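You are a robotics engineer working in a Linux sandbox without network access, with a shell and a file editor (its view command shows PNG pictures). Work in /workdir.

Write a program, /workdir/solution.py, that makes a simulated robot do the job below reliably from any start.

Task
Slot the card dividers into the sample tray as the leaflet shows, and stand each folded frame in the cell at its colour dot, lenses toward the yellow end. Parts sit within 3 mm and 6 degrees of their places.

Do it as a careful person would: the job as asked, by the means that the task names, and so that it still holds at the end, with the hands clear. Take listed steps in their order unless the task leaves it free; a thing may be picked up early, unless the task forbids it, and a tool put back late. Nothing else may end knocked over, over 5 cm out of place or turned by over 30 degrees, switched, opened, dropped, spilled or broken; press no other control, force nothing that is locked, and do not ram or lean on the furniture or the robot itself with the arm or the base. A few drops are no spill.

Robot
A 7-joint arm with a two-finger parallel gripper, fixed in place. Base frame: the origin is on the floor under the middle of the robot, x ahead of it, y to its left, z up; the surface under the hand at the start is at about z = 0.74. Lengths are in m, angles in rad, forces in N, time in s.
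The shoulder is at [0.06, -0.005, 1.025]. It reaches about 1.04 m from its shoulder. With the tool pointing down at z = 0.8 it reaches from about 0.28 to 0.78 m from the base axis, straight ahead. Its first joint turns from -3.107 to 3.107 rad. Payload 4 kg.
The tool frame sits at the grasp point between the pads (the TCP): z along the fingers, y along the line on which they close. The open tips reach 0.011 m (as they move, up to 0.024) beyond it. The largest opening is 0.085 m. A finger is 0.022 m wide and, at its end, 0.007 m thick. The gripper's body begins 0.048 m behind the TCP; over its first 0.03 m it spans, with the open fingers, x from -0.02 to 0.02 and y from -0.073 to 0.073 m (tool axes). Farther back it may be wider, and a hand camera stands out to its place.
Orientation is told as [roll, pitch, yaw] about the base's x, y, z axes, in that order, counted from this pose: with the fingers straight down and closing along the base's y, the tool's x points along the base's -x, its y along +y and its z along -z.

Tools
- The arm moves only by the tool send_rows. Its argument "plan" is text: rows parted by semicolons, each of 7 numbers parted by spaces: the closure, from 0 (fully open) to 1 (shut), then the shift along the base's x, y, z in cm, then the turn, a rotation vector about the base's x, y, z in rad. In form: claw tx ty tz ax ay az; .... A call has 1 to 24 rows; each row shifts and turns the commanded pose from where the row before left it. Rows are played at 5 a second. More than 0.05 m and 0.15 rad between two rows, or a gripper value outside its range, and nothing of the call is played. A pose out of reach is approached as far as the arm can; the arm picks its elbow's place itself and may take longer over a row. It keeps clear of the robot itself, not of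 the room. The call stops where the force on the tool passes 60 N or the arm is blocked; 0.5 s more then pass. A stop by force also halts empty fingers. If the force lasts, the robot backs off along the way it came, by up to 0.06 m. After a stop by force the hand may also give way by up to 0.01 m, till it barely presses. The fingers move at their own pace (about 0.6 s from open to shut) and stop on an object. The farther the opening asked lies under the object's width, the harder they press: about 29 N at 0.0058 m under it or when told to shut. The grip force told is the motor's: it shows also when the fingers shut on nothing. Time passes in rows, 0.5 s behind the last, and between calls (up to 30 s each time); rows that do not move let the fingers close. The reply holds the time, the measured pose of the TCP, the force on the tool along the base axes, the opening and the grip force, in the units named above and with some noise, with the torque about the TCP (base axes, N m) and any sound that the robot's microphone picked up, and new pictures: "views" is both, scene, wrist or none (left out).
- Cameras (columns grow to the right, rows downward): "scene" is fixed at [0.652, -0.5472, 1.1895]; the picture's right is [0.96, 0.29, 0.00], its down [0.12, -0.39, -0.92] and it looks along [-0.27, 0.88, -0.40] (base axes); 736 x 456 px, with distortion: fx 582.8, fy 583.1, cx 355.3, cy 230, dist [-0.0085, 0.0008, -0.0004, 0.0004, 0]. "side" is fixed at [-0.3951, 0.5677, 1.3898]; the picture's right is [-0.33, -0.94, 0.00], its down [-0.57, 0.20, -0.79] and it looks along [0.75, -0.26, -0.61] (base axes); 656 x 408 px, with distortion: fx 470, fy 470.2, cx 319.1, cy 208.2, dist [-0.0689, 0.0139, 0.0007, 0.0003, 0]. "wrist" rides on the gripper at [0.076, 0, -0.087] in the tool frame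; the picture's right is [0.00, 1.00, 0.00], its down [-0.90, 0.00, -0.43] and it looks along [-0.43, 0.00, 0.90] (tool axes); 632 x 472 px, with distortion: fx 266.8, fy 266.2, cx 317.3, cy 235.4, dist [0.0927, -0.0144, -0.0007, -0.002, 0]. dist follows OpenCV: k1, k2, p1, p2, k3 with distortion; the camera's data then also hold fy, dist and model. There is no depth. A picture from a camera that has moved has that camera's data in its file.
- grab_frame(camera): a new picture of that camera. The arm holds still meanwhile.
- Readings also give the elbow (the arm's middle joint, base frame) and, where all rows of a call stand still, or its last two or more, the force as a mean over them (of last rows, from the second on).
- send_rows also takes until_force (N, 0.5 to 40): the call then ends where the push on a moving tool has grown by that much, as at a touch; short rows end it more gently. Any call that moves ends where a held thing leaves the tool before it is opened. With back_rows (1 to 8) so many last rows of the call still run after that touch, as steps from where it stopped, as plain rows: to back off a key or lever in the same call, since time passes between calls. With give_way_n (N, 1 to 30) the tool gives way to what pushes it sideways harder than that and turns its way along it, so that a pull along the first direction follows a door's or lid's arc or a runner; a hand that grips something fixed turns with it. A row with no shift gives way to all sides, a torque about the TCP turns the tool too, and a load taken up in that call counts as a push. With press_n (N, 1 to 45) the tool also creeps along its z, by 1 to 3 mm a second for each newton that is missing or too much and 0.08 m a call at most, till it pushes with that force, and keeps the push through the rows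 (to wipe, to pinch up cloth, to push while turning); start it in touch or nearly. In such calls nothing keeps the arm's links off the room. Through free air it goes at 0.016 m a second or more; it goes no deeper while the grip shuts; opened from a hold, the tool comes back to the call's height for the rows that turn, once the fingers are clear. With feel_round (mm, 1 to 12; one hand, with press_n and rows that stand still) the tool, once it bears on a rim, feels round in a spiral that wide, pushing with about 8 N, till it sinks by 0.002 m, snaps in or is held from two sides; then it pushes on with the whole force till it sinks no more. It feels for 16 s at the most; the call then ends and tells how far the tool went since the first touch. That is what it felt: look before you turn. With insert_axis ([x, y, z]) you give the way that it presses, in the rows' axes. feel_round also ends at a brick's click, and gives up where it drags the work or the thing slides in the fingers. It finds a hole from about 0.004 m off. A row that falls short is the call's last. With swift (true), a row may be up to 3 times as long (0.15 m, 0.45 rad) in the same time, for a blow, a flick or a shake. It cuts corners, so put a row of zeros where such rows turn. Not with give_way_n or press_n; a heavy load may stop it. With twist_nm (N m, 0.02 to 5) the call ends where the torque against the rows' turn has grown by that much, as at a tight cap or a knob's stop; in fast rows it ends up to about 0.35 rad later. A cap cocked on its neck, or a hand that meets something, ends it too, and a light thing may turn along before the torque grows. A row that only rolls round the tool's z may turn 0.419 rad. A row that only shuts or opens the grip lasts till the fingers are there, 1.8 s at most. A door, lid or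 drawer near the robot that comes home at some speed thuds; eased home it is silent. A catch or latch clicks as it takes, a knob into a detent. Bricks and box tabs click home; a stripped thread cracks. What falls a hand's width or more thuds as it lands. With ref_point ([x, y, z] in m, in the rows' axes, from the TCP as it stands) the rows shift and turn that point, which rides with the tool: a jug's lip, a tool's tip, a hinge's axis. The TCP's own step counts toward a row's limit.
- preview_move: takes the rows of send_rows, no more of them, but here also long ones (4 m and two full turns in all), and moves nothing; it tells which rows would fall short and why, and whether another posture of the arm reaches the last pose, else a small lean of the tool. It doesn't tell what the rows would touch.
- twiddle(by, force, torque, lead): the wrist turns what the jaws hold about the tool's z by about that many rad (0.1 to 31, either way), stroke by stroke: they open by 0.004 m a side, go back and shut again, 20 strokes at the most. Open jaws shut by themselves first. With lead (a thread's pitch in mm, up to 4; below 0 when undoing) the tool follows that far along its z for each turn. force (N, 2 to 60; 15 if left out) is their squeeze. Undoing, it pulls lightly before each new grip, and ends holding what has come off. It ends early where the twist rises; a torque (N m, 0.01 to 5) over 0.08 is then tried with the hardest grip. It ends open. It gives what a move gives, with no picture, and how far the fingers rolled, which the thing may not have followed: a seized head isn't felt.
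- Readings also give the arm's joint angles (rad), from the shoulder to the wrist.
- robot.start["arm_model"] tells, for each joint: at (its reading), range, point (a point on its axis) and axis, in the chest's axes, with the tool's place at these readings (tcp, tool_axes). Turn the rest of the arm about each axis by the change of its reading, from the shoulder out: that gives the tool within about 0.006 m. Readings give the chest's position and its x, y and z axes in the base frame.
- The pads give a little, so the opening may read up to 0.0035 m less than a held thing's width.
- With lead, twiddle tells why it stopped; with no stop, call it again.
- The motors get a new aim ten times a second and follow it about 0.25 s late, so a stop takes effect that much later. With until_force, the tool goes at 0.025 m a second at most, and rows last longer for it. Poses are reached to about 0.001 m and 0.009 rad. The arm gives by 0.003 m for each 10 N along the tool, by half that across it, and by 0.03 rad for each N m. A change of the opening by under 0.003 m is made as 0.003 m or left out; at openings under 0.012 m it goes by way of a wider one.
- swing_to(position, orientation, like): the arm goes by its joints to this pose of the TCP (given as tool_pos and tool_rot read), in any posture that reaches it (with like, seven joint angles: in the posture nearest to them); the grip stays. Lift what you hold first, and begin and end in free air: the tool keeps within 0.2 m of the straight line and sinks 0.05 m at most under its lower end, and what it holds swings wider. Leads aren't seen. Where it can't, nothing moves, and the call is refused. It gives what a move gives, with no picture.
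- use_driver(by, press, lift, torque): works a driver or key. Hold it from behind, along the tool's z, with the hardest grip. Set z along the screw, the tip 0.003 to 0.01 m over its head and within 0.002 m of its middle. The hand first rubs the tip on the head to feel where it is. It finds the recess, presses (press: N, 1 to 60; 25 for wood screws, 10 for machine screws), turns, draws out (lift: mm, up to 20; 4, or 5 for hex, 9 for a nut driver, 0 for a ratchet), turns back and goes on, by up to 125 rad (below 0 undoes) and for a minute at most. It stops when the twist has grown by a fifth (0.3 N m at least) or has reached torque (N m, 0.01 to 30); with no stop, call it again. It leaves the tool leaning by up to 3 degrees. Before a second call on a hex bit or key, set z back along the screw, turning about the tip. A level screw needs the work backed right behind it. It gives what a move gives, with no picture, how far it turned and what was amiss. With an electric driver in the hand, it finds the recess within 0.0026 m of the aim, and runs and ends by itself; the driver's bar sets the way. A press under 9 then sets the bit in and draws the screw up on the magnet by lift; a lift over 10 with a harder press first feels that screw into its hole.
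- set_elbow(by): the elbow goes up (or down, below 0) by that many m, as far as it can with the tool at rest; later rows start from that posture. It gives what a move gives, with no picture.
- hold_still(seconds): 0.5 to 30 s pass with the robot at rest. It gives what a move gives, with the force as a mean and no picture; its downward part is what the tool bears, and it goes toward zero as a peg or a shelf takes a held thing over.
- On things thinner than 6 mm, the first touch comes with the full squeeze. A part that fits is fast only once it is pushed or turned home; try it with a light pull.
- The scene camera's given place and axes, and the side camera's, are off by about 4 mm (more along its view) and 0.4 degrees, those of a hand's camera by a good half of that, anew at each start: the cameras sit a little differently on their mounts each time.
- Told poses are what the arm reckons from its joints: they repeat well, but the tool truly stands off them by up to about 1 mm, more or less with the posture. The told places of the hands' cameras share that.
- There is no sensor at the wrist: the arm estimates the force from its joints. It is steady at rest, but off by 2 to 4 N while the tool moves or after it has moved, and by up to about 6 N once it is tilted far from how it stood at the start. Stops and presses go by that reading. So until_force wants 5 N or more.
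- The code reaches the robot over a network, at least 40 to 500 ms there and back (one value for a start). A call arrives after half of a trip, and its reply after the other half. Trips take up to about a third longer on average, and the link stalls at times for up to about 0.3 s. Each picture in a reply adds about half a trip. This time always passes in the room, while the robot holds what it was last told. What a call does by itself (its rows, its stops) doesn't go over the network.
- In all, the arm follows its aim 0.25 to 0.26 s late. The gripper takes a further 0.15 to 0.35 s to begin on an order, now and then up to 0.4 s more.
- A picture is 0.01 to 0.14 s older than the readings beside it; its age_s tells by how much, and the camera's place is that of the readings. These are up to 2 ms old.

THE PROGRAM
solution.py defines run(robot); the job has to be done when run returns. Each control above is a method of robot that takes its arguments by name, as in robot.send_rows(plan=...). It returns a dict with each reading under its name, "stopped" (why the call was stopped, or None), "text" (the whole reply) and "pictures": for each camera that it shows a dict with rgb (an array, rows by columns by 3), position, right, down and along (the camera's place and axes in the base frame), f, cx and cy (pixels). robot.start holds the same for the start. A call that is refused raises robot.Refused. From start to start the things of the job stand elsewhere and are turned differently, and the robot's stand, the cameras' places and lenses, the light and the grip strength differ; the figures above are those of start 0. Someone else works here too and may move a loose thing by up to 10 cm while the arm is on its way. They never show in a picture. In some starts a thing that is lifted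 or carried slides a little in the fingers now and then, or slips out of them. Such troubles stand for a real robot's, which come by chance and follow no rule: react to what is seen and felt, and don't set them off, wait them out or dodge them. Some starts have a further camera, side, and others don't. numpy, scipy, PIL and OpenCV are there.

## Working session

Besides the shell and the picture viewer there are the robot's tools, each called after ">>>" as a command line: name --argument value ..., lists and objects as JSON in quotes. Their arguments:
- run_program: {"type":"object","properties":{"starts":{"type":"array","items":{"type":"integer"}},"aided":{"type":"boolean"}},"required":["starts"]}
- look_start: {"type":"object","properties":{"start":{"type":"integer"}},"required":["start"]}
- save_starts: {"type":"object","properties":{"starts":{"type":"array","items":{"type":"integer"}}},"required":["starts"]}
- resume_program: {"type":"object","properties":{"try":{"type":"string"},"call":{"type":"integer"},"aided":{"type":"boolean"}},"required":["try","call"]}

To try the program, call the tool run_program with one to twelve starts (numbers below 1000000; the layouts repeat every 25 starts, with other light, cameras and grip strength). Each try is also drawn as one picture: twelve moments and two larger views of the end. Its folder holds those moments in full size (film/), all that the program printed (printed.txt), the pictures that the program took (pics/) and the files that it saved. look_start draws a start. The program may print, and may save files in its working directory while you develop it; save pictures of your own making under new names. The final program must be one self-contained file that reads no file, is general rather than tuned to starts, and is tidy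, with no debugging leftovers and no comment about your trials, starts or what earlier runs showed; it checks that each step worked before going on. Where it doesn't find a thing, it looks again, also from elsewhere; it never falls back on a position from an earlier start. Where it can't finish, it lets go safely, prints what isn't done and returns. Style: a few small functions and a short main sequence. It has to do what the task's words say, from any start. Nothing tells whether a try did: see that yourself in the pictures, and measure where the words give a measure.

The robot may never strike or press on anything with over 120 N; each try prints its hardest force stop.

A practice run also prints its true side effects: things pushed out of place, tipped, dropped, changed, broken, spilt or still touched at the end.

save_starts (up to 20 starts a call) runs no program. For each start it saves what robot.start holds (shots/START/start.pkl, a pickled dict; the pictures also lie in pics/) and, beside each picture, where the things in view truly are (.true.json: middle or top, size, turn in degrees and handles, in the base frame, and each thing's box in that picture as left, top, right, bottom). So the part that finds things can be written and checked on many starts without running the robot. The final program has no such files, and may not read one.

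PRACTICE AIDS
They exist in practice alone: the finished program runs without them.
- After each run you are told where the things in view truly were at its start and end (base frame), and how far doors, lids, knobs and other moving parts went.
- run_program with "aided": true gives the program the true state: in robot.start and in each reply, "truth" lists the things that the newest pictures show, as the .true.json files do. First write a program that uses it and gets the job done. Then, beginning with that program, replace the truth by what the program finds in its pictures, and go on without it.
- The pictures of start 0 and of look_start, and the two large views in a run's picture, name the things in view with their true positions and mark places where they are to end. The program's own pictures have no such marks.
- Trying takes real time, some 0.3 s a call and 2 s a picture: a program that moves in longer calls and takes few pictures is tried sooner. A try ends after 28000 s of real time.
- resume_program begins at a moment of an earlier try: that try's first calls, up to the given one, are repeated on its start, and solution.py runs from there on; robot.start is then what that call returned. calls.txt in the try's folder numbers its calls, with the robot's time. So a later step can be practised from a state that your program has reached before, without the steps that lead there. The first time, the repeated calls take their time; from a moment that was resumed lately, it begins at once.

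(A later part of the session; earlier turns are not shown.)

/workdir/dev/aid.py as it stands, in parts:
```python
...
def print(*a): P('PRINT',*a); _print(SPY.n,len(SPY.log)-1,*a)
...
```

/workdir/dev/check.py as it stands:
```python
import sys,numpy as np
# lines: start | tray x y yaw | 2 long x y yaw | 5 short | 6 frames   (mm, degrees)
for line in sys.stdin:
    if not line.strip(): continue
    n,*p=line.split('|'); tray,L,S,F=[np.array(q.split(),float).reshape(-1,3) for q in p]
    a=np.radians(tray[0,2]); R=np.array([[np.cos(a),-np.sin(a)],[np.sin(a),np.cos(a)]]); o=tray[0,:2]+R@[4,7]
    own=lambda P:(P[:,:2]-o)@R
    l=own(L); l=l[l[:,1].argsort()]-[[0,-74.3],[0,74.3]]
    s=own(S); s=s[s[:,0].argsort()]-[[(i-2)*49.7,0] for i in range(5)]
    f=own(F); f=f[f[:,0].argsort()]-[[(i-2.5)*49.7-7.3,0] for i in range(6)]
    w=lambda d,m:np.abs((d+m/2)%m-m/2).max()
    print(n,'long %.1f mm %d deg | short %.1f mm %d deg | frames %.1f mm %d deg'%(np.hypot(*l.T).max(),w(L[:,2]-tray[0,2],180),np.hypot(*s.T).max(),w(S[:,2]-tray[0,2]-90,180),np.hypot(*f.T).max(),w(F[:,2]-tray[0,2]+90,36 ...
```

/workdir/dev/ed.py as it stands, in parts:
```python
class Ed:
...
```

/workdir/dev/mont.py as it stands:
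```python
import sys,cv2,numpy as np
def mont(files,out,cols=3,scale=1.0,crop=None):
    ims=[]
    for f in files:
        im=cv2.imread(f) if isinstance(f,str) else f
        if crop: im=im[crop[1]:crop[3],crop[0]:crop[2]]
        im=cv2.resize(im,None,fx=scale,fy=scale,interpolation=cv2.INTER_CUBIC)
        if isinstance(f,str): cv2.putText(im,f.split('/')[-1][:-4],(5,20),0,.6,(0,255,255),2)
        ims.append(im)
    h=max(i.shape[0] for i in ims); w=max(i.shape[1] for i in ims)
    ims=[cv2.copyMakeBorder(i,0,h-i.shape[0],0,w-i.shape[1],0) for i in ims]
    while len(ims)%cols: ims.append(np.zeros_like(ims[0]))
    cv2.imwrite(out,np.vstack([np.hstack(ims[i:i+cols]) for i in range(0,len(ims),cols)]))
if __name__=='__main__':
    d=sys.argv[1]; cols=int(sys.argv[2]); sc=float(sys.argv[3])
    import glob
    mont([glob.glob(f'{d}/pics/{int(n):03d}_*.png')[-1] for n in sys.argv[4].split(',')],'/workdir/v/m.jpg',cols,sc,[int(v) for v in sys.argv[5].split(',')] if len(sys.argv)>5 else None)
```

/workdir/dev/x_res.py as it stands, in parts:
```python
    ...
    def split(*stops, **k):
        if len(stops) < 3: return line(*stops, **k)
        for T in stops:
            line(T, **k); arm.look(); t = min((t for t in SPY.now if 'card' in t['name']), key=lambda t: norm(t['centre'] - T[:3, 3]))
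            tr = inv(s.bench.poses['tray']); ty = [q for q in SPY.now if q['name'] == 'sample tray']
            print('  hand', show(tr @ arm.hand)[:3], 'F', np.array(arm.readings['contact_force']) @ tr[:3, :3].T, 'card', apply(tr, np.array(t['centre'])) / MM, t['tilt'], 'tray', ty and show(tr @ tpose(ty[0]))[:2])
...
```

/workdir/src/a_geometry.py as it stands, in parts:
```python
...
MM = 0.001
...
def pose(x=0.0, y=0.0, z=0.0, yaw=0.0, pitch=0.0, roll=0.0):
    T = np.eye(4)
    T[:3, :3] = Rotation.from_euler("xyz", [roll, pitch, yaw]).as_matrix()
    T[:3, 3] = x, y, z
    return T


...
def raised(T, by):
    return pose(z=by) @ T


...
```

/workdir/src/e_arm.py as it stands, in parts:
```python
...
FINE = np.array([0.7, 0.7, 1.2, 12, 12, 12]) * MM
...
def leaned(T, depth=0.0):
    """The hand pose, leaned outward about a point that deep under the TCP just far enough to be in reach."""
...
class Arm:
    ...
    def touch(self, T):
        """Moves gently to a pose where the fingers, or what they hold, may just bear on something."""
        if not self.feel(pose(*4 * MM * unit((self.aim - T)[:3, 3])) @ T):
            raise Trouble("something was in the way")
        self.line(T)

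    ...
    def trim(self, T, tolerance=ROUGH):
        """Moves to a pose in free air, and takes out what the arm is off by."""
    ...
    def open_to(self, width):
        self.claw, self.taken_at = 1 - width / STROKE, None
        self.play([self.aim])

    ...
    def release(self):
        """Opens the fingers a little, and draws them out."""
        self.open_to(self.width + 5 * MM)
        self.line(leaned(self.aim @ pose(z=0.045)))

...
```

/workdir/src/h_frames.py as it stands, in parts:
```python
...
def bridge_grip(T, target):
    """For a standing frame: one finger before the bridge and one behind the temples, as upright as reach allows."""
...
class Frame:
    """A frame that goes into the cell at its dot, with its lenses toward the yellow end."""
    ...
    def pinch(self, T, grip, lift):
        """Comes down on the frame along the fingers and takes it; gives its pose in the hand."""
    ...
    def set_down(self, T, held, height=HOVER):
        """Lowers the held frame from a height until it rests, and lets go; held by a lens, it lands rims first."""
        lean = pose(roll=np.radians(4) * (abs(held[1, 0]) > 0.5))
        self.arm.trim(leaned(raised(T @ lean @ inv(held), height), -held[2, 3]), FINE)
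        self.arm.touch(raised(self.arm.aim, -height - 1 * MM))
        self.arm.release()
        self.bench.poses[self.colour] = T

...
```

```bash
cd /workdir && cat dev/x_res.py; grep -l "move/pinch\|^[0-9]* [0-9]* pinch" runs/04*/log.txt | head; grep -h "HOME .* frame False" runs/04[0-6]*/log.txt | head -20; grep -n "release\|open_to" src/*.py; cat dev/ed.py
```

```text
# resumes with a fallen card (practice only)
RUN, K, NEAR = '025_start1', 2, (-183, -54, -86)
def _run(robot):
    L = pickle.load(open(f'/workdir/runs/{RUN}/log.pkl', 'rb'))
    arm = Arm(robot); bench = Bench(arm); arm.mount = L['mount']; bench.poses = dict(L['poses']); arm.claw = 1 - arm.width / STROKE
    D = dividers(bench)
    for d in D[:K]: bench.cards[d.holder].pop(0); bench.cards['tray'].append((d.card, d.seats[0]))
    d = D[K]; bench.cards[d.holder].pop(0)
    d.stray = Stray(bench, d.card, bench.poses['tray'] @ pose(NEAR[0] * MM, NEAR[1] * MM, 0, np.radians(NEAR[2])))
    print(attempt(arm, d.move), attempt(arm, d.is_home))
_shift = Stray.shift
def shift(s, push):
    arm = s.arm; line = arm.line
    def split(*stops, **k):
        if len(stops) < 3: return line(*stops, **k)
        for T in stops:
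            line(T, **k); arm.look(); t = min((t for t in SPY.now if 'card' in t['name']), key=lambda t: norm(t['centre'] - T[:3, 3]))
            tr = inv(s.bench.poses['tray']); ty = [q for q in SPY.now if q['name'] == 'sample tray']
            print('  hand', show(tr @ arm.hand)[:3], 'F', np.array(arm.readings['contact_force']) @ tr[:3, :3].T, 'card', apply(tr, np.array(t['centre'])) / MM, t['tilt'], 'tray', ty and show(tr @ tpose(ty[0]))[:2])
    arm.line = split
    try: _shift(s, push)
    finally: del arm.line
Stray.shift = shift
runs/041_start110/log.txt
runs/041_start119/log.txt
runs/041_start138/log.txt
runs/041_start24/log.txt
runs/042_start200/log.txt
runs/042_start203/log.txt
runs/044_start202/log.txt
runs/044_start204/log.txt
runs/044_start212/log.txt
runs/045_start220/log.txt
250 59 HOME brown frame False
341 75 HOME brown frame False
371 79 HOME brown frame False
401 83 HOME brown frame False
427 87 HOME brown frame False
452 91 HOME brown frame False
356 81 HOME brown frame False
400 88 HOME pink frame False
511 105 HOME brown frame False
530 108 HOME pink frame False
621 121 HOME brown frame False
641 124 HOME pink frame False
726 137 HOME brown frame False
745 140 HOME pink frame False
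830 153 HOME brown frame False
849 156 HOME pink frame False
936 169 HOME brown frame False
956 172 HOME pink frame False
302 67 HOME brown frame False
317 71 HOME green frame False
src/e_arm.py:153:    def open_to(self, width):
src/e_arm.py:160:        self.open_to(0)
src/e_arm.py:162:            self.open_to(before)
src/e_arm.py:166:    def release(self):
src/e_arm.py:168:        self.open_to(self.width + 5 * MM)
src/e_arm.py:177:                self.release()
src/f_stray.py:87:        arm.open_to(pinch.opening)
src/f_stray.py:177:        arm.open_to(push.opening)
src/g_cards.py:47:        arm.open_to(20 * MM)
src/g_cards.py:80:        arm.release()
src/g_cards.py:92:        arm.open_to(13 * MM)
src/g_cards.py:127:        arm.open_to(13 * MM)
src/h_frames.py:45:        arm.open_to(grip.opening)
src/h_frames.py:76:        self.arm.release()
class Ed:
    def __init__(s,p): s.p='/workdir/'+p; s.s=open(s.p).read()
    def __enter__(s): return s
    def __exit__(s,t,*a):
        if t is None: open(s.p,'w').write(s.s)
    def __call__(s,a,b):
        assert s.s.count(a)==1,(a,s.s.count(a)); s.s=s.s.replace(a,b)
    def span(s,a,z,b):
        i=s.s.index(a); j=s.s.index(z,i) if z else len(s.s); s.s=s.s[:i]+b+s.s[j:]
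```

```bash
cd /workdir && grep -h "HOME .* frame\|is_home/is_home \(black\|red\|brown\|blue\|pink\|green\)" runs/04[456]*/log.txt | grep -v HOME | awk '{print}' | head -20; grep -h -B14 -A3 "HOME .* frame False" runs/04[2456]*/log.txt | cut -c1-200 | head -80
```

```text
288 70 is_home/is_home black 0.74 0.57 301 d [ 0.41  1.44 -0.4   0.04 -0.01 -0.27] true 0.7 -0.7 0.4 yaw 0.6 tilt 0
310 74 is_home/is_home red 0.84 0.49 360 d [-0.98  1.02  0.33 -0.06  0.   -0.06] true 0.4 0.0 -0.3 yaw 0.4 tilt 0
351 81 is_home/is_home brown 0.75 0.73 259 d [-1.62  1.3   0.34 -0.02  0.   -0.43] true 0.6 0.1 -0.3 yaw 0.8 tilt 0
373 85 is_home/is_home blue 0.85 0.55 368 d [ 0.14  0.89  0.52 -0.08 -0.    0.09] true -0.3 0.2 -0.5 yaw 0.3 tilt 0
395 89 is_home/is_home pink 0.66 0.45 287 d [ 0.36  0.89  0.72 -0.06 -0.    0.22] true -0.1 -0.2 -0.7 yaw 0.1 tilt 0
416 93 is_home/is_home green 0.68 0.58 294 d [ 0.75  0.51 -0.06 -0.06 -0.01  0.12] true -0.1 -0.0 0.1 yaw 0.3 tilt 0
432 94 is_home/is_home brown 0.75 0.88 253 d [-0.14  1.28  0.16 -0.03  0.    2.12] true 0.6 0.1 -0.2 yaw 0.2 tilt 0
435 95 is_home/is_home black 0.74 0.59 297 d [ 0.36  1.34 -0.38  0.02 -0.01 -0.29] true 0.6 -0.6 0.4 yaw 0.6 tilt 0
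438 96 is_home/is_home red 0.83 0.58 361 d [-1.    0.98  0.29 -0.08 -0.   -0.1 ] true 0.3 -0.1 -0.3 yaw 0.4 tilt 0
440 97 is_home/is_home brown 0.76 0.79 256 d [-0.12  1.21  0.13 -0.03  0.01  2.14] true 0.6 0.3 -0.1 yaw 0.3 tilt 0
442 98 is_home/is_home blue 0.85 0.58 371 d [ 0.18  0.75  0.42 -0.08 -0.    0.14] true -0.1 0.1 -0.4 yaw 0.2 tilt 0
444 99 is_home/is_home pink 0.66 0.39 286 d [ 0.51  0.75  0.73 -0.04  0.01  0.25] true -0.3 -0.0 -0.7 yaw 0.1 tilt 0
446 100 is_home/is_home green 0.69 0.61 296 d [ 0.74  0.64 -0.13 -0.06 -0.01  0.08] true -0.0 -0.1 0.1 yaw 0.3 tilt 0
216 50 is_home/is_home black 0.77 0.52 313 d [-0.6   0.35 -0.55 -0.01 -0.02  0.2 ] true -0.7 1.8 0.6 yaw 0.1 tilt 0
237 54 is_home/is_home red 0.86 0.56 405 d [-1.3   0.14 -0.13 -0.07 -0.02  0.14] true -0.4 1.5 0.1 yaw 0.1 tilt 0
259 58 is_home/is_home brown 0.69 0.40 289 d [ 0.16 -0.25 -0.54 -0.07 -0.02 -0.42] true 0.1 1.4 0.5 yaw -0.3 tilt 0
280 62 is_home/is_home blue 0.87 0.58 374 d [-0.14  0.12 -0.16 -0.07 -0.01  0.53] true 0.1 2.3 0.2 yaw -0.3 tilt 0
301 66 is_home/is_home pink 0.79 0.47 343 d [-0.49 -0.2   0.45 -0.06 -0.01  0.53] true 0.2 1.8 -0.5 yaw -0.3 tilt 0
322 70 is_home/is_home green 0.69 0.60 298 d [ 1.55  1.12 -0.06 -0.02 -0.01  0.56] true -0.1 1.5 0.1 yaw -0.3 tilt 0
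336 71 is_home/is_home green 0.70 0.62 297 d [-0.16  1.68 -0.22 -0.03 -0.    2.65] true -0.5 1.7 0.2 yaw -0.3 tilt 0
275 63 MOVE brown frame
278 64 take brown 0.91 0.69 278 d [-0.6   0.94  0.15 -0.02 -0.01 -0.41] true 0.6 0.2 -0.2 yaw -0.0 tilt 0
283 64 take/pinch/touch/feel z 49.0 F [-0.1, 1.1, 0.6] w 33.7 None 
284 64 take/pinch/touch z 46.6 F [-2.3, 2.2, 0.7] w 33.7 None 
285 64 take/pinch/grip/open_to z 46.5 F [-1.7, 2.6, 1.6] w 24.0 None 
287 65 take/in_hand brown 0.86 0.33 313 d [-1.59  4.78  2.44  9.54 -4.28  4.89] true 0.1 -3.8 -3.7 yaw 0.2 tilt 10
287 65 PRINT STAGE brown frame
290 66 stage/in_hand brown 0.84 0.33 285 d [-0.18 -0.57  1.61 -0.38 -4.71 -1.6 ] true 2.6 0.9 -6.3 yaw 0.2 tilt 3
293 66 stage/set_down/touch/feel z 64.9 F [-0.3, 1.5, -0.9] w 24.0 stopped in row 8: the force on the tool changed by as much as was asked; the commanded pose now lies on the ro 
293 66 PRINT TROUBLE stage/set_down/touch something was in the way
296 66 back_off/feel z 46.8 F [0.8, 1.9, 1.7] w 24.0 None 
302 67 is_home/is_home/visit tray 1.00 1.00 262 d [ 0.09  0.23  0.2  -0.03  0.05 -0.02] true -0.5 0.9 -0.2 yaw -0.2 tilt 0
302 67 is_home/is_home/visit tray 1.00 1.00 262 d [ 0.09  0.23  0.2  -0.03  0.05 -0.02] true -0.5 0.9 -0.2 yaw -0.2 tilt 0
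302 67 is_home/is_home brown 0.15 0.78 58 d [ 10.74 -18.14  -0.71   0.21   0.06   3.8 ] true -12.6 -31.0 0.8 yaw -3.0 tilt 0
302 67 HOME brown frame False
302 67 MOVE blue frame
304 68 take blue 0.89 0.83 352 d [ 1.66  0.71  0.08 -0.06 -0.01 -0.09] true -1.2 0.3 -0.1 yaw -0.1 tilt 0
309 68 take/pinch/touch/feel z 51.4 F [1.6, 1.1, 0.1] w 32.8 None 
--
296 67 MOVE green frame
298 68 take green 0.66 0.73 262 d [-0.38  1.76  0.14 -0.13 -0.01 -0.15] true -1.2 -0.3 -0.1 yaw 0.2 tilt 0
303 68 take/pinch/touch/feel z 51.1 F [0.3, 1.6, 0.2] w 32.9 None 
304 68 take/pinch/touch z 46.6 F [-0.2, 1.0, 1.4] w 32.9 None 
305 68 take/pinch/grip/open_to z 47.0 F [-0.4, 1.4, 1.3] w 24.0 None 
307 69 take/in_hand green 0.89 0.50 319 d [-0.94  0.45  0.01 -0.49  0.08  1.17] true -0.5 0.5 -0.6 yaw 0.1 tilt 0
309 70 carry/visit tray 0.74 0.72 65 d [ 0.46 -1.2   0.01  0.    0.02  0.1 ] true 0.3 2.9 -0.0 yaw 0.4 tilt 0
309 70 carry/visit tray 0.73 0.76 69 d [ 0.41 -0.95  0.03 -0.01  0.    0.02] true 0.3 2.6 -0.0 yaw 0.5 tilt 0
309 70 carry/in_hand green 0.83 0.50 299 d [ 0.14  0.02 -0.45 -0.08 -0.06  0.56] true -0.3 -0.3 -0.5 yaw -0.2 tilt 0
312 70 carry/set_down/touch/feel z 54.3 F [0.4, 0.6, 1.1] w 24.0 None 
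313 70 carry/set_down/touch z 51.4 F [-0.9, 0.4, 2.7] w 24.0 None 
317 71 is_home/is_home/visit tray 0.85 0.67 191 d [-0.4   1.47  0.34 -0.07 -0.01 -0.18] true 0.7 1.4 -0.3 yaw 0.6 tilt 0
317 71 is_home/is_home/visit tray 0.85 0.67 191 d [-0.4   1.47  0.35 -0.07 -0.01 -0.17] true 0.7 1.4 -0.3 yaw 0.6 tilt 0
317 71 is_home/is_home green 0.69 0.58 299 d [ 1.81  0.01 -0.06 -0.06 -0.01  0.49] true -1.0 0.3 0.1 yaw 0.1 tilt 0
317 71 HOME green frame False
317 71 MOVE green frame
322 71 pinch/touch/feel z 54.7 F [0.7, -0.6, 1.7] w 31.6 None 
323 71 pinch/touch z 50.7 F [1.4, 0.3, 0.3] w 31.6 None 
--
212 53 MOVE black frame
214 54 take black 0.88 0.81 267 d [-0.52 -1.09 -0.45 -0.08 -0.01 -0.16] true 0.3 0.6 0.5 yaw 0.0 tilt 0
219 54 take/pinch/touch/feel z 51.1 F [0.4, -1.3, 1.4] w 32.8 None 
220 54 take/pinch/touch z 46.2 F [0.6, -1.7, 0.9] w 32.8 None 
221 54 take/pinch/grip/open_to z 47.6 F [0.4, -1.5, 0.8] w 23.9 None 
223 55 take/in_hand black 0.97 0.75 338 d [-0.05 -0.35 -0.42  0.87 -0.54  1.13] true -1.6 0.2 -1.2 yaw -0.1 tilt 2
226 56 carry/visit tray 0.81 0.84 96 d [ 0.7   0.87  0.67 -0.02 -0.04  0.1 ] true -0.1 0.4 -0.7 yaw -0.2 tilt 0
226 56 carry/visit tray 0.81 0.84 96 d [ 0.69  0.88  0.68 -0.02 -0.04  0.09] true -0.1 0.4 -0.7 yaw -0.2 tilt 0
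226 56 carry/in_hand black 0.87 0.50 303 d [ 0.13 -0.03 -0.56  0.06 -0.13  0.18] true -0.2 0.6 0.2 yaw -0.2 tilt 1
229 56 carry/set_down/touch/feel z 54.1 F [-0.5, -2.7, 1.1] w 23.9 None 
230 56 carry/set_down/touch z 51.4 F [-0.3, -2.6, 2.1] w 23.9 None 
234 57 is_home/is_home/visit tray 0.78 0.56 190 d [-1.19  0.12 -0.05 -0.06 -0.04  0.28] true 1.0 0.3 0.1 yaw -0.5 tilt 0
234 57 is_home/is_home/visit tray 0.77 0.52 189 d [-0.52 -0.6  -0.1  -0.05 -0.02 -0.09] true 0.4 1.0 0.1 yaw -0.1 tilt 0
234 57 is_home/is_home black 0.78 0.60 317 d [-0.66  1.72 -0.67  0.05 -0.    0.12] true 0.0 -0.0 0.7 yaw -0.6 tilt 0
234 57 HOME black frame False
234 57 MOVE red frame
237 58 take red 0.88 0.72 349 d [-0.41 -0.46 -0.54 -0.09 -0.03  0.12] true -0.3 0.7 0.5 yaw -0.6 tilt 0
242 58 take/pinch/touch/feel z 50.9 F [1.0, -1.8, 1.0] w 33.7 None 
243 58 take/pinch/touch z 47.0 F [0.7, -2.7, 1.6] w 33.7 None 
244 58 take/pinch/grip/open_to z 47.0 F [0.7, -2.6, 2.0] w 23.9 None 
246 59 take/in_hand red 0.96 0.75 340 d [-0.25 -0.65  0.19  0.72 -0.55  1.38] true -0.3 -0.5 0.5 yaw 0.0 tilt 1
249 60 carry/visit tray 0.93 0.97 116 d [ 1.21 -0.42  0.54 -0.02  0.02 -0.36] true -0.2 0.7 -0.5 yaw -0.1 tilt 0
249 60 carry/visit tray 0.93 0.97 116 d [ 1.21 -0.41  0.54 -0.02  0.02 -0.36] true -0.2 0.7 -0.5 yaw -0.1 tilt 0
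249 60 carry/in_hand red 0.84 0.85 302 d [ 0.43 -0.1  -0.84 -0.14 -0.71  0.46] true -0.7 0.5 1.1 yaw 0.3 tilt 0
252 60 carry/set_down/touch/feel z 54.2 F [0.1, -1.3, 0.1] w 23.9 None 
253 60 carry/set_down/touch z 51.5 F [0.4, -1.2, 2.4] w 23.9 None 
257 61 is_home/is_home/visit tray 0.98 0.98 350 d [-0.63 -0.16 -0.13 -0.07 -0.08  0.14] true 0.5 0.8 0.1 yaw -0.3 tilt 0
257 61 is_home/is_home/visit tray 0.98 0.98 350 d [-0.63 -0.17 -0.14 -0.07 -0.08  0.14] true 0.5 0.9 0.1 yaw -0.3 tilt 0
257 61 is_home/is_home red 0.83 0.52 391 d [-1.51  1.11 -0.08 -0.02 -0.01  0.18] true -0.5 0.2 0.1 yaw -0.4 tilt 0
257 61 HOME red frame False
257 61 MOVE brown frame
259 62 take brown 0.94 0.71 379 d [-0.09 -0.38 -0.1  -0.08 -0.03 -0.1 ] true 0.7 -0.2 0.1 yaw 0.3 tilt 0
264 62 take/pinch/touch/feel z 50.5 F [-1.4, -1.7, 1.0] w 33.1 None 
--
327 77 stage/set_down/touch z 61.0 F [1.1, -1.8, 2.8] w 26.0 None 
331 78 take brown 0.77 0.58 308 d [-0.25 -0.28 -0.44 -0.12 -0.02 -0.13] true -0.0 0.5 0.4 yaw 0.9 tilt 1
336 78 take/pinch/touch/feel z 63.5 F [1.4, 0.5, -0.7] w 34.0 None 
337 78 take/pinch/touch z 60.6 F [-0.3, 0.2, -0.3] w 34.0 None 
338 78 take/pinch/grip/open_to z 60.5 F [-0.3, 0.2, -0.3] w 24.0 None 
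340 79 take/in_hand brown 0.90 0.67 320 d [ 0.63  0.42  0.36 -0.45 -0.73  1.86] true -0.8 0.1 0.2 yaw 0.1 tilt 0
342 80 carry/visit tray 0.72 0.74 143 d [ 0.52  0.43  0.68  0.04  0.03 -0.17] true -0.4 -0.0 -0.7 yaw 0.5 tilt 0
342 80 carry/visit tray 0.71 0.75 140 d [ 0.51  0.31  0.66  0.04  0.02 -0.14] true -0.4 0.1 -0.7 yaw 0.5 tilt 0
```

```bash
cd /workdir/dev && cat > t_bias.py <<'E'
from lib import *
import re
D={}
for run in sorted(glob.glob('/workdir/runs/'+sys.argv[1]+'*')):
    if not os.path.exists(run+'/log.txt'): continue
    for l in open(run+'/log.txt'):
        m=re.search(r' (\S+) (black|red|brown|blue|pink|green|tray) \S+ \S+ \S+ d \[(.*)\] true (\S+) (\S+) (\S+) yaw (\S+)',l)
        if not m: continue
        d=np.array(m[3].split(),float); t=np.array([float(m[k]) for k in(4,5,6,7)])
        if abs(t[:2]).max()>4 or abs(d[:2]).max()>5: continue
        if m[1] in('is_home/is_home','is_home/is_home/visit','carry/visit','carry/in_hand'): D.setdefault((m[1],'tray' if m[2]=='tray' else 'frame'),[]).append([*d[[0,1,2,5]],*t])
for k,v in D.items(): print(k,len(v),'d mean',np.mean(v,0)[:4],'sd',np.std(v,0)[:4],'true mean',np.mean(v,0)[4:],'sd',np.std(v,0)[4:])
E
python3 t_bias.py '04[2456]'; cat lib.py
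```

```text
('is_home/is_home/visit', 'tray') 1110 d mean [ 0.02  0.08  0.24 -0.  ] sd [0.41 0.43 0.3  0.08] true mean [ 0.52  0.53 -0.24  0.06] sd [0.65 0.51 0.3  0.33]
('carry/visit', 'tray') 336 d mean [ 0.1  -0.28  0.34  0.01] sd [0.39 0.54 0.36 0.1 ] true mean [ 0.47  0.83 -0.34  0.06] sd [0.64 0.58 0.36 0.34]
('carry/in_hand', 'frame') 166 d mean [ 0.03  0.14 -0.43  0.93] sd [0.68 0.24 0.41 0.93] true mean [-0.3   0.2  -0.03  0.07] sd [0.71 0.57 0.86 0.34]
('is_home/is_home', 'frame') 348 d mean [-0.27  0.27  0.03  0.33] sd [0.72 0.64 0.34 0.52] true mean [ 0.    0.2  -0.03 -0.01] sd [0.52 0.63 0.34 0.34]
import glob,json,pickle,sys,os
for _f in sorted(glob.glob('/workdir/src/[a-y]_*.py')): exec(compile(open(_f).read(),_f,'exec'))
from mont import mont
import cam as C
np.set_printoptions(suppress=True,linewidth=200,precision=2)
def draw(view,items,scale=2,reach=2,crop=None):
    im=cv2.resize(view.rgb.astype(np.uint8)[:,:,::-1],None,fx=scale,fy=scale,interpolation=cv2.INTER_CUBIC)
    for it in items:
        shape,T=it[:2]; scene=it[2] if len(it)>2 else ()
        P,_,_=shape.outline(view,T,scene); uv=view.project(apply(T,P))
        for q,ok in zip(uv,view.shows(uv,5)):
            cv2.circle(im,tuple(np.int32((q+.5)*scale*16-8)),12,(0,255,255) if ok else (255,0,255),-1,cv2.LINE_AA,4)
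    return im
def show(T): return np.r_[T[:3,3]*1000,np.degrees(Rotation.from_matrix(T[:3,:3]).as_euler('xyz'))]
def load_log(run):
    L=pickle.load(open(f'{run}/log.pkl','rb'))
    for e in L['log']:
        if 'pic' in e: e['pic']=dict(e['pic'],rgb=cv2.imdecode(e['pic']['rgb'],1))
    return L
def tpose(t):
    T=pose(*t['centre'][:2],TABLE,np.radians(t['yaw']))
    if t['name']=='sample tray': T=T@pose(.004,.007)
    if t['name']=='short divider holder': T=T@pose(yaw=np.pi/2)
    if 'card' in t['name']: T=raised(T,t['foot_top_z'][0]-TABLE)
    return T
```

```bash
cd /workdir/dev && python3 - <<'E'
from ed import Ed
with Ed('src/h_frames.py') as r:
    r("PITCH - 7.3 * MM","PITCH - 8.3 * MM")
    r("""            grip = bridge_grip(target, target)._replace(opening=31 * MM)
            return self.set_down(target, self.pinch(target @ self.off, grip, 5 * MM), 5 * MM)
""","""            grip = bridge_grip(target, target)._replace(opening=29 * MM)
            back = pose(0, max(0, 1.3 * MM - self.off[1, 3]))      # keeps the front finger off the divider
            return self.set_down(target, self.pinch(target @ back @ self.off, grip, 5 * MM), 5 * MM)
""")
    r("""        lean = pose(roll=np.radians(4) * (abs(held[1, 0]) > 0.5))
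        self.arm.trim(leaned(raised(T @ lean @ inv(held), height), -held[2, 3]), FINE)
        self.arm.touch(raised(self.arm.aim, -height - 1 * MM))
        self.arm.release()
""","""        by_lens = abs(held[1, 0]) > 0.5
        lean = pose(roll=np.radians(4) * by_lens)
        self.arm.trim(leaned(raised(T @ lean @ inv(held), height), -held[2, 3]), FINE)
        self.arm.touch(raised(self.arm.aim, -height - 1 * MM))
        self.arm.release(5 * MM if by_lens else 4 * MM)
""")
with Ed('src/e_arm.py') as r:
    r("""    def release(self):
        \"\"\"Opens the fingers a little, and draws them out.\"\"\"
        self.open_to(self.width + 5 * MM)
""","""    def release(self, by=5 * MM):
        \"\"\"Opens the fingers a little, and draws them out.\"\"\"
        self.open_to(self.width + by)
""")
E
sed -i 's/49.7-7.3/49.7-8.5/' check.py
cat > x_seat.py <<'E'

# sets some frames down off their place at first, to practise the re-seating (practice only)
OFFS={'black':(2.6,0,0),'red':(-2.6,0,0),'brown':(0,2.5,0),'blue':(1.5,0,4.5),'pink':(2.6,-0.7,0),'green':(-2,2,-3)}
_carry=Frame.carry
def carry(self,held):
    cell=self.cell; x,y,a=OFFS[self.colour]; self.cell=cell@pose(x*MM,y*MM,0,np.radians(a))
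    try: return _carry(self,held)
    finally: self.cell=cell
Frame.carry=carry
E
cd .. && python3 dev/build.py src/z_main.py dev/aid.py
```

```text
(no output)
```

>>> run_program --starts '[226,231,233,237]' --aided true

```text
start 226: the program ran to its end; ended at 626 s after 331 calls; force stops 0; side effects: none; picture: runs/048_start226/film.png
truly, at the start (base frame, m): sample tray middle [0.499, 0.384, 0.75], turned -58.0 degrees; long card divider middle [0.298, 0.269, 0.758], turned -39.0 degrees; long card divider middle [0.322, 0.299, 0.758], turned -39.0 degrees; short card divider middle [0.215, 0.669, 0.758], turned 79.0 degrees; short card divider middle [0.25, 0.662, 0.758], turned 79.0 degrees; short card divider middle [0.285, 0.655, 0.758], turned 79.0 degrees; short card divider middle [0.321, 0.647, 0.758], turned 79.0 degrees; short card divider middle [0.356, 0.64, 0.758], turned 79.0 degrees; sample frame middle [0.714, 0.211, 0.761], turned -137.0 degrees; sample frame middle [0.533, 0.102, 0.761], turned 53.0 degrees; sample frame middle [0.823, 0.147, 0.761], turned 117.0 degrees; sample frame middle [0.767, 0.07, 0.761], turned -29.0 degrees; sample frame middle [0.687, 0.27, 0.761], turned 34.0 degrees; sample frame middle [0.619, 0.075, 0.761], turned -130.0 degrees; steel test ball middle [0.129, 0.499, 0.752], turned -48.0 degrees; odds tin middle [0.129, 0.499, 0.749], turned -48.0 degrees
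truly, at the end (base frame, m): sample tray middle [0.5, 0.384, 0.75], turned -58.0 degrees; long card divider middle [0.57, 0.424, 0.758], turned -58.0 degrees; long card divider middle [0.444, 0.345, 0.758], turned -58.0 degrees; short card divider middle [0.559, 0.3, 0.758], turned 32.0 degrees; short card divider middle [0.533, 0.342, 0.758], turned 32.0 degrees; short card divider middle [0.507, 0.384, 0.758], turned 32.0 degrees; short card divider middle [0.481, 0.427, 0.758], turned 32.0 degrees; short card divider middle [0.455, 0.469, 0.758], turned 32.0 degrees; sample frame middle [0.439, 0.497, 0.765], turned -148.0 degrees; sample frame middle [0.464, 0.456, 0.765], turned -148.0 degrees; sample frame middle [0.489, 0.412, 0.765], turned -148.0 degrees; sample frame middle [0.517, 0.371, 0.765], turned -148.0 degrees; sample frame middle [0.543, 0.328, 0.765], turned -148.0 degrees; sample frame middle [0.569, 0.287, 0.765], turned -148.0 degrees; left temple middle [0.553, 0.317, 0.77], turned to 8.0 degrees (shut 8.0, open 90.0); right temple middle [0.542, 0.322, 0.77], turned to 0.0 degrees (shut 0.0, open 90.0)
truly, parts that move: right temple turns from 0 (shut) to 90 (open) degrees: 0 at the start, 0 to 0 on the way, 0 at the end; left temple turns from 8 (shut) to 90 (open) degrees: 8 at the start, 8 to 8 on the way, 8 at the end
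again [] dots True pics 77 calls 331 time 626.3

start 231: the program ran to its end; ended at 545 s after 339 calls; force stops 0; side effects: none; picture: runs/048_start231/film.png
truly, at the start (base frame, m): sample tray middle [0.447, 0.312, 0.75], turned -43.0 degrees; long card divider middle [0.278, 0.175, 0.758], turned -40.0 degrees; long card divider middle [0.302, 0.204, 0.758], turned -40.0 degrees; short card divider middle [0.176, 0.561, 0.758], turned 54.0 degrees; short card divider middle [0.205, 0.54, 0.758], turned 54.0 degrees; short card divider middle [0.234, 0.519, 0.758], turned 54.0 degrees; short card divider middle [0.264, 0.498, 0.758], turned 54.0 degrees; short card divider middle [0.293, 0.477, 0.758], turned 54.0 degrees; sample frame middle [0.619, 0.082, 0.761], turned -133.0 degrees; sample frame middle [0.517, 0.104, 0.761], turned 37.0 degrees; sample frame middle [0.915, 0.129, 0.761], turned -33.0 degrees; sample frame middle [0.71, -0.033, 0.761], turned -113.0 degrees; sample frame middle [0.677, 0.228, 0.761], turned 24.0 degrees; sample frame middle [0.671, 0.032, 0.761], turned 39.0 degrees; steel test ball middle [0.119, 0.379, 0.752], turned -16.0 degrees; odds tin middle [0.119, 0.379, 0.749], turned -16.0 degrees
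truly, at the end (base frame, m): sample tray middle [0.448, 0.312, 0.75], turned -43.0 degrees; long card divider middle [0.505, 0.369, 0.758], turned -43.0 degrees; long card divider middle [0.404, 0.26, 0.758], turned -43.0 degrees; short card divider middle [0.382, 0.382, 0.758], turned 47.0 degrees; short card divider middle [0.418, 0.348, 0.758], turned 47.0 degrees; short card divider middle [0.455, 0.314, 0.758], turned 47.0 degrees; short card divider middle [0.49, 0.281, 0.758], turned 47.0 degrees; short card divider middle [0.527, 0.247, 0.758], turned 47.0 degrees; sample frame middle [0.358, 0.405, 0.765], turned -133.0 degrees; sample frame middle [0.395, 0.371, 0.765], turned -133.0 degrees; sample frame middle [0.43, 0.337, 0.765], turned -131.0 degrees; sample frame middle [0.467, 0.304, 0.765], turned -131.0 degrees; sample frame middle [0.504, 0.27, 0.765], turned -133.0 degrees; sample frame middle [0.54, 0.236, 0.765], turned -132.0 degrees; left temple middle [0.517, 0.262, 0.77], turned to 8.0 degrees (shut 8.0, open 90.0); right temple middle [0.541, 0.229, 0.77], turned to 0.0 degrees (shut 0.0, open 90.0)
truly, parts that move: right temple turns from 0 (shut) to 90 (open) degrees: 0 at the start, 0 to 0.1 on the way, 0 at the end; left temple turns from 8 (shut) to 90 (open) degrees: 8 at the start, 8 to 8 on the way, 8 at the end; right temple turns from 0 (shut) to 90 (open) degrees: 0 at the start, 0 to 0 on the way, 0 at the end; right temple turns from 0 (shut) to 90 (open) degrees: 0 at the start, 0 to 0 on the way, 0 at the end; left temple turns from 8 (shut) to 90 (open) degrees: 8 at the start, 8 to 8 on the way, 8 at the end; left temple turns from 8 (shut) to 90 (open) degrees: 8 at the start, 8 to 8 on the way, 8 at the end
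again ['brown frame', 'blue frame'] dots True pics 79 calls 339 time 544.7

start 233: the program ran to its end; ended at 570 s after 347 calls; force stops 0; side effects: none; picture: runs/048_start233/film.png
truly, at the start (base frame, m): sample tray middle [0.534, 0.312, 0.75], turned -44.0 degrees; long card divider middle [0.38, 0.175, 0.758], turned -41.0 degrees; long card divider middle [0.404, 0.204, 0.758], turned -41.0 degrees; short card divider middle [0.287, 0.585, 0.758], turned 38.0 degrees; short card divider middle [0.309, 0.557, 0.758], turned 38.0 degrees; short card divider middle [0.331, 0.528, 0.758], turned 38.0 degrees; short card divider middle [0.353, 0.5, 0.758], turned 38.0 degrees; short card divider middle [0.375, 0.472, 0.758], turned 38.0 degrees; sample frame middle [0.83, 0.153, 0.761], turned -145.0 degrees; sample frame middle [0.589, 0.085, 0.761], turned 48.0 degrees; sample frame middle [0.88, 0.06, 0.761], turned -12.0 degrees; sample frame middle [0.778, -0.12, 0.761], turned 38.0 degrees; sample frame middle [0.713, 0.18, 0.761], turned -111.0 degrees; sample frame middle [0.705, -0.001, 0.761], turned -179.0 degrees; left temple middle [0.576, 0.092, 0.766], turned to 8.0 degrees (shut 8.0, open 90.0); right temple middle [0.588, 0.091, 0.766], turned to 0.0 degrees (shut 0.0, open 90.0)
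truly, at the end (base frame, m): sample tray middle [0.535, 0.312, 0.75], turned -44.0 degrees; long card divider middle [0.594, 0.367, 0.758], turned -44.0 degrees; long card divider middle [0.49, 0.261, 0.758], turned -44.0 degrees; short card divider middle [0.471, 0.383, 0.758], turned 46.0 degrees; short card divider middle [0.507, 0.348, 0.758], turned 46.0 degrees; short card divider middle [0.542, 0.314, 0.758], turned 46.0 degrees; short card divider middle [0.577, 0.279, 0.758], turned 46.0 degrees; short card divider middle [0.612, 0.245, 0.758], turned 46.0 degrees; sample frame middle [0.449, 0.405, 0.765], turned -135.0 degrees; sample frame middle [0.485, 0.371, 0.765], turned -134.0 degrees; sample frame middle [0.519, 0.337, 0.765], turned -132.0 degrees; sample frame middle [0.555, 0.302, 0.765], turned -134.0 degrees; sample frame middle [0.589, 0.266, 0.765], turned -134.0 degrees; sample frame middle [0.626, 0.233, 0.765], turned -134.0 degrees; left temple middle [0.602, 0.258, 0.77], turned to 8.0 degrees (shut 8.0, open 90.0); right temple middle [0.59, 0.26, 0.77], turned to 0.0 degrees (shut 0.0, open 90.0)
truly, parts that move: left temple turns from 8 (shut) to 90 (open) degrees: 8 at the start, 8 to 8 on the way, 8 at the end; right temple turns from 0 (shut) to 90 (open) degrees: 0 at the start, 0 to 0 on the way, 0 at the end
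272 65 TROUBLE carry/set_down/touch something was in the way
again ['brown frame', 'pink frame'] dots True pics 82 calls 347 time 569.8

start 237: the program ran to its end; ended at 548 s after 321 calls; force stops 0; side effects: none; picture: runs/048_start237/film.png
truly, at the start (base frame, m): sample tray middle [0.438, 0.426, 0.75], turned -44.0 degrees; long card divider middle [0.295, 0.246, 0.758], turned -45.0 degrees; long card divider middle [0.322, 0.273, 0.758], turned -45.0 degrees; short card divider middle [0.172, 0.632, 0.758], turned 43.0 degrees; short card divider middle [0.197, 0.605, 0.758], turned 43.0 degrees; short card divider middle [0.221, 0.579, 0.758], turned 43.0 degrees; short card divider middle [0.246, 0.552, 0.758], turned 43.0 degrees; short card divider middle [0.27, 0.526, 0.758], turned 43.0 degrees; sample frame middle [0.723, 0.166, 0.761], turned 41.0 degrees; sample frame middle [0.518, 0.179, 0.761], turned -148.0 degrees; sample frame middle [0.808, 0.14, 0.761], turned -148.0 degrees; sample frame middle [0.768, -0.054, 0.761], turned -133.0 degrees; sample frame middle [0.659, 0.263, 0.761], turned 17.0 degrees; sample frame middle [0.596, -0.007, 0.761], turned -38.0 degrees; right temple middle [0.518, 0.173, 0.766], turned to 0.0 degrees (shut 0.0, open 90.0); left temple middle [0.529, 0.168, 0.766], turned to 8.0 degrees (shut 8.0, open 90.0)
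truly, at the end (base frame, m): sample tray middle [0.438, 0.426, 0.75], turned -44.0 degrees; long card divider middle [0.393, 0.376, 0.758], turned 136.0 degrees; long card divider middle [0.497, 0.481, 0.758], turned 136.0 degrees; short card divider middle [0.375, 0.498, 0.758], turned 46.0 degrees; short card divider middle [0.41, 0.463, 0.758], turned 46.0 degrees; short card divider middle [0.445, 0.428, 0.758], turned 46.0 degrees; short card divider middle [0.48, 0.394, 0.758], turned 46.0 degrees; short card divider middle [0.516, 0.359, 0.758], turned 46.0 degrees; sample frame middle [0.352, 0.521, 0.765], turned -134.0 degrees; sample frame middle [0.387, 0.487, 0.765], turned -135.0 degrees; sample frame middle [0.422, 0.452, 0.765], turned -135.0 degrees; sample frame middle [0.458, 0.418, 0.765], turned -134.0 degrees; sample frame middle [0.492, 0.382, 0.765], turned -134.0 degrees; sample frame middle [0.528, 0.346, 0.765], turned -134.0 degrees; left temple middle [0.505, 0.374, 0.77], turned to 8.0 degrees (shut 8.0, open 90.0); right temple middle [0.529, 0.34, 0.77], turned to 0.0 degrees (shut 0.0, open 90.0)
truly, parts that move: right temple turns from 0 (shut) to 90 (open) degrees: 0 at the start, 0 to 0 on the way, 0 at the end; left temple turns from 8 (shut) to 90 (open) degrees: 8 at the start, 8 to 8 on the way, 8 at the end; left temple turns from 8 (shut) to 90 (open) degrees: 8 at the start, 8 to 8 on the way, 8 at the end; left temple turns from 8 (shut) to 90 (open) degrees: 8 at the start, 8 to 8 on the way, 8 at the end
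again [] dots True pics 77 calls 321 time 547.5
```

```bash
cd /workdir/dev && python3 t_bias.py '048'; python3 t_cell.py 048; grep -h "is_home/is_home [bgrp]\|carry/set_down\|^[0-9]* [0-9]* pinch\|^[0-9]* [0-9]* set_down\|HOME .* frame False" ../runs/048_start23[13]/log.txt | cut -c1-210
```

```text
('is_home/is_home/visit', 'tray') 160 d mean [-0.06  0.06  0.23  0.  ] sd [0.47 0.47 0.2  0.07] true mean [ 0.17  0.52 -0.23  0.24] sd [0.62 0.52 0.21 0.2 ]
('carry/visit', 'tray') 50 d mean [ 0.19 -0.22  0.25  0.  ] sd [0.49 0.58 0.28 0.08] true mean [-0.02  0.61 -0.25  0.25] sd [0.7  0.46 0.28 0.19]
('carry/in_hand', 'frame') 25 d mean [ 0.17  0.06 -0.42  0.72] sd [0.43 0.17 0.46 0.81] true mean [-0.42 -0.17 -0.04  0.1 ] sd [0.5  0.57 0.79 0.26]
('is_home/is_home', 'frame') 51 d mean [-0.57 -0.01  0.08  0.4 ] sd [0.69 0.59 0.33 0.68] true mean [-0.11  0.03 -0.07  0.  ] sd [0.48 0.47 0.33 0.3 ]
width held/open [[23.8  24.   24.1 ]
 [27.3  27.65 28.4 ]]
side force on release, down force [[0.81 1.92 2.88]
 [2.2  4.27 5.4 ]]
take 25 true-fit mean [-0.16 -0.01 -0.01 -0.04] sd [0.6  0.75 0.32 0.31]
take/in_hand 25 true-fit mean [-0.2  -0.36 -0.65  0.18] sd [0.48 1.19 0.97 0.33]
carry/in_hand 25 true-fit mean [-0.42 -0.17 -0.04  0.1 ] sd [0.5  0.57 0.79 0.26]
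is_home/is_home 51 true-fit mean [-0.11  0.03 -0.07  0.  ] sd [0.48 0.47 0.33 0.3 ]
short before frames [[-0.49 -0.19 -0.38 -0.75 -1.12]
 [ 0.11  0.1  -0.11 -0.13 -0.52]] after [[-0.32 -0.34 -0.31 -1.03 -1.04]
 [-0.07 -0.46 -0.81 -1.18 -1.21]] 4
long before/after [[-0.83 -0.43 -0.97 -0.39]
 [-0.42 -0.35 -0.54 -0.75]]
181 49 carry/set_down/touch/feel z 54.6 F [1.7, -0.8, -0.2] w 23.6 None 
182 49 carry/set_down/touch z 51.4 F [1.4, 0.0, 1.1] w 23.6 None 
186 50 is_home/is_home black 0.78 0.45 319 d [-0.81 -0.03 -0.43 -0.03 -0.02 -0.04] true -0.4 0.4 0.4 yaw 0.2 tilt 0
205 53 carry/set_down/touch/feel z 54.2 F [0.6, 0.8, 0.2] w 23.9 None 
206 53 carry/set_down/touch z 51.1 F [1.2, 1.5, 1.4] w 23.9 None 
210 54 is_home/is_home red 0.83 0.59 393 d [-1.02  0.24  0.01 -0.07 -0.02 -0.05] true 0.4 0.4 -0.0 yaw 0.2 tilt 0
225 57 carry/set_down/touch/feel z 52.9 F [0.5, -2.6, -1.3] w 23.9 None 
226 57 carry/set_down/touch z 52.4 F [1.1, -3.1, 3.9] w 23.9 None 
230 58 is_home/is_home brown 0.76 0.68 260 d [-1.97 -0.24  0.11 -0.01  0.01 -0.08] true -0.4 0.7 -0.1 yaw 0.2 tilt 0
230 58 HOME brown frame False
245 61 carry/set_down/touch/feel z 55.5 F [0.6, -1.0, -1.4] w 23.9 None 
246 61 carry/set_down/touch z 52.3 F [0.8, 0.2, 1.5] w 23.9 None 
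250 62 is_home/is_home blue 0.84 0.47 365 d [-0.63 -1.85  0.1  -0.05 -0.    0.03] true -0.8 0.6 -0.1 yaw 0.1 tilt 0
250 62 HOME blue frame False
267 65 carry/set_down/touch/feel z 54.3 F [0.5, -0.8, -0.1] w 23.9 None 
268 65 carry/set_down/touch z 51.8 F [0.0, -0.9, 1.8] w 23.9 None 
272 66 is_home/is_home pink 0.79 0.42 334 d [-0.61  0.11  0.54 -0.04 -0.    0.49] true -0.8 0.4 -0.5 yaw -0.4 tilt 0
288 69 carry/set_down/touch/feel z 52.8 F [2.1, -0.3, 0.2] w 23.9 None 
289 69 carry/set_down/touch z 50.0 F [1.1, 0.0, 2.8] w 23.9 None 
293 70 is_home/is_home green 0.66 0.51 288 d [ 0.1  -0.27 -0.07 -0.05 -0.    0.77] true -1.1 0.7 0.1 yaw 0.3 tilt 0
298 70 pinch/touch/feel z 54.7 F [1.2, 0.7, -0.3] w 27.6 None 
299 70 pinch/touch z 50.7 F [1.2, 0.1, -0.9] w 27.6 None 
300 70 pinch/grip/open_to z 50.8 F [0.9, 0.0, -0.3] w 23.9 None 
304 70 set_down/touch/feel z 53.8 F [1.0, -0.5, -0.3] w 23.9 None 
305 70 set_down/touch z 50.7 F [0.0, -0.7, 3.1] w 23.9 None 
309 71 is_home/is_home brown 0.78 0.71 262 d [-0.19 -0.77  0.14 -0.01  0.    2.07] true -0.2 0.8 -0.1 yaw 0.0 tilt 0
313 71 pinch/touch/feel z 54.8 F [2.0, 0.3, 1.1] w 27.6 None 
314 71 pinch/touch z 50.3 F [0.7, 0.6, 0.2] w 27.6 None 
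315 71 pinch/grip/open_to z 50.3 F [0.8, 0.7, 0.2] w 23.9 None 
319 71 set_down/touch/feel z 53.0 F [0.8, 0.5, 0.2] w 23.9 None 
320 71 set_down/touch z 50.3 F [1.2, -0.5, 3.3] w 23.6 None 
324 72 is_home/is_home blue 0.86 0.51 371 d [-0.76 -0.5   0.11 -0.05 -0.    1.7 ] true -0.7 0.7 -0.1 yaw 0.4 tilt 0
327 73 is_home/is_home black 0.79 0.45 324 d [-0.85 -0.04 -0.37 -0.03 -0.02 -0.06] true 0.3 -0.2 0.4 yaw 0.2 tilt 0
329 74 is_home/is_home red 0.85 0.59 398 d [-1.05  0.26  0.05 -0.07 -0.02 -0.06] true 0.3 0.7 -0.1 yaw 0.2 tilt 0
332 75 is_home/is_home brown 0.79 0.67 266 d [-0.19 -0.75  0.14 -0.02  0.01  2.06] true -0.3 0.7 -0.1 yaw 0.0 tilt 0
334 76 is_home/is_home blue 0.86 0.54 374 d [-0.72 -0.53  0.04 -0.06 -0.    1.71] true -0.6 0.4 -0.0 yaw 0.4 tilt 0
336 77 is_home/is_home pink 0.79 0.46 341 d [-0.45 -0.03  0.4  -0.06 -0.01  0.5 ] true -1.5 0.7 -0.4 yaw -0.4 tilt 0
338 78 is_home/is_home green 0.64 0.46 277 d [ 0.05 -0.33 -0.08 -0.04 -0.    0.78] true -1.2 0.8 0.1 yaw 0.3 tilt 0
187 49 carry/set_down/touch/feel z 54.0 F [1.6, -0.2, -0.8] w 24.1 None 
188 49 carry/set_down/touch z 51.1 F [1.3, 0.4, 0.5] w 24.1 None 
192 50 is_home/is_home black 0.74 0.59 246 d [-0.54  0.97  0.03 -0.05 -0.   -0.39] true 0.4 -0.3 -0.0 yaw -0.4 tilt 0
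208 53 carry/set_down/touch/feel z 52.7 F [0.9, -0.5, -2.7] w 24.1 None 
209 53 carry/set_down/touch z 50.4 F [0.3, -0.3, 2.2] w 24.1 None 
213 54 is_home/is_home red 0.86 0.50 374 d [-1.41  1.03  0.35 -0.05  0.    0.35] true 0.1 -0.2 -0.4 yaw -0.2 tilt 0
230 57 carry/set_down/touch/feel z 50.9 F [0.6, 0.0, -1.0] w 24.1 None 
231 57 carry/set_down/touch z 50.8 F [-0.8, -1.6, 5.4] w 24.1 None 
235 58 is_home/is_home brown 0.75 0.62 258 d [-1.64  1.21  0.39 -0.02  0.01 -0.16] true -0.3 -0.6 -0.4 yaw 0.3 tilt 0
235 58 HOME brown frame False
252 61 carry/set_down/touch/feel z 53.2 F [0.9, -1.4, -1.3] w 23.8 None 
253 61 carry/set_down/touch z 51.1 F [1.7, -0.8, 2.2] w 23.8 None 
257 62 is_home/is_home blue 0.87 0.55 378 d [-0.89  0.66  0.36 -0.06 -0.01  0.16] true -0.2 -0.9 -0.4 yaw -0.0 tilt 0
272 65 carry/set_down/touch/feel z 50.5 F [1.5, 0.1, 0.2] w 24.1 stopped in row 8: the force on the tool changed by as much as was asked; the commanded pose now lies on the ro 
272 65 PRINT TROUBLE carry/set_down/touch something was in the way
279 66 is_home/is_home pink 0.10 0.11 37 d [ -9.84 -19.85   0.09  -0.05   0.16  -9.12] true 13.5 -28.1 -0.1 yaw 9.3 tilt 0
279 66 HOME pink frame False
293 69 carry/set_down/touch/feel z 55.2 F [2.2, -1.3, -0.4] w 24.1 None 
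294 69 carry/set_down/touch z 51.6 F [0.6, -1.2, -1.0] w 24.1 None 
298 70 is_home/is_home green 0.66 0.55 285 d [-1.34 -0.25  0.06 -0.03  0.    0.64] true -0.0 -0.1 -0.1 yaw -0.4 tilt 0
302 70 pinch/touch/feel z 56.1 F [1.8, 0.9, -0.5] w 28.4 None 
303 70 pinch/touch z 51.5 F [2.7, 0.3, -0.5] w 28.4 None 
304 70 pinch/grip/open_to z 52.1 F [2.6, -1.1, -0.2] w 24.1 None 
309 70 set_down/touch/feel z 55.1 F [0.1, -0.3, -2.4] w 24.1 None 
310 70 set_down/touch z 51.8 F [0.1, -0.9, 1.6] w 24.1 None 
314 71 is_home/is_home brown 0.75 0.57 252 d [-0.42 -0.    0.29 -0.    0.01  2.24] true -0.1 -0.6 -0.3 yaw -0.1 tilt 0
329 74 carry/set_down/touch/feel z 53.2 F [2.2, -1.5, -0.7] w 23.8 None 
330 74 carry/set_down/touch z 51.6 F [0.4, -2.2, 3.4] w 23.8 None 
334 75 is_home/is_home pink 0.72 0.34 311 d [ 0.85  0.49  0.64  0.02 -0.    0.84] true 0.1 -0.5 -0.6 yaw -0.7 tilt 0
336 76 is_home/is_home black 0.69 0.57 233 d [-0.58  1.02  0.12 -0.01 -0.   -0.38] true 0.5 -0.2 -0.1 yaw -0.4 tilt 0
338 77 is_home/is_home red 0.85 0.47 368 d [-1.37  1.08  0.41 -0.04 -0.    0.33] true 0.1 -0.2 -0.4 yaw -0.2 tilt 0
340 78 is_home/is_home brown 0.75 0.52 254 d [-0.42  0.01  0.24 -0.01  0.01  2.24] true -0.3 -0.4 -0.2 yaw -0.1 tilt 0
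342 79 is_home/is_home blue 0.86 0.50 371 d [-0.8   0.78  0.36 -0.03 -0.01  0.19] true -0.3 -0.6 -0.4 yaw -0.0 tilt 0
344 80 is_home/is_home pink 0.69 0.34 300 d [ 0.63  0.47  0.54 -0.02 -0.01  0.76] true 0.5 -0.4 -0.5 yaw -0.6 tilt 0
346 81 is_home/is_home green 0.66 0.58 287 d [-1.04 -0.28  0.02 -0.02 -0.    0.74] true -0.3 -0.0 -0.0 yaw -0.5 tilt 0
```

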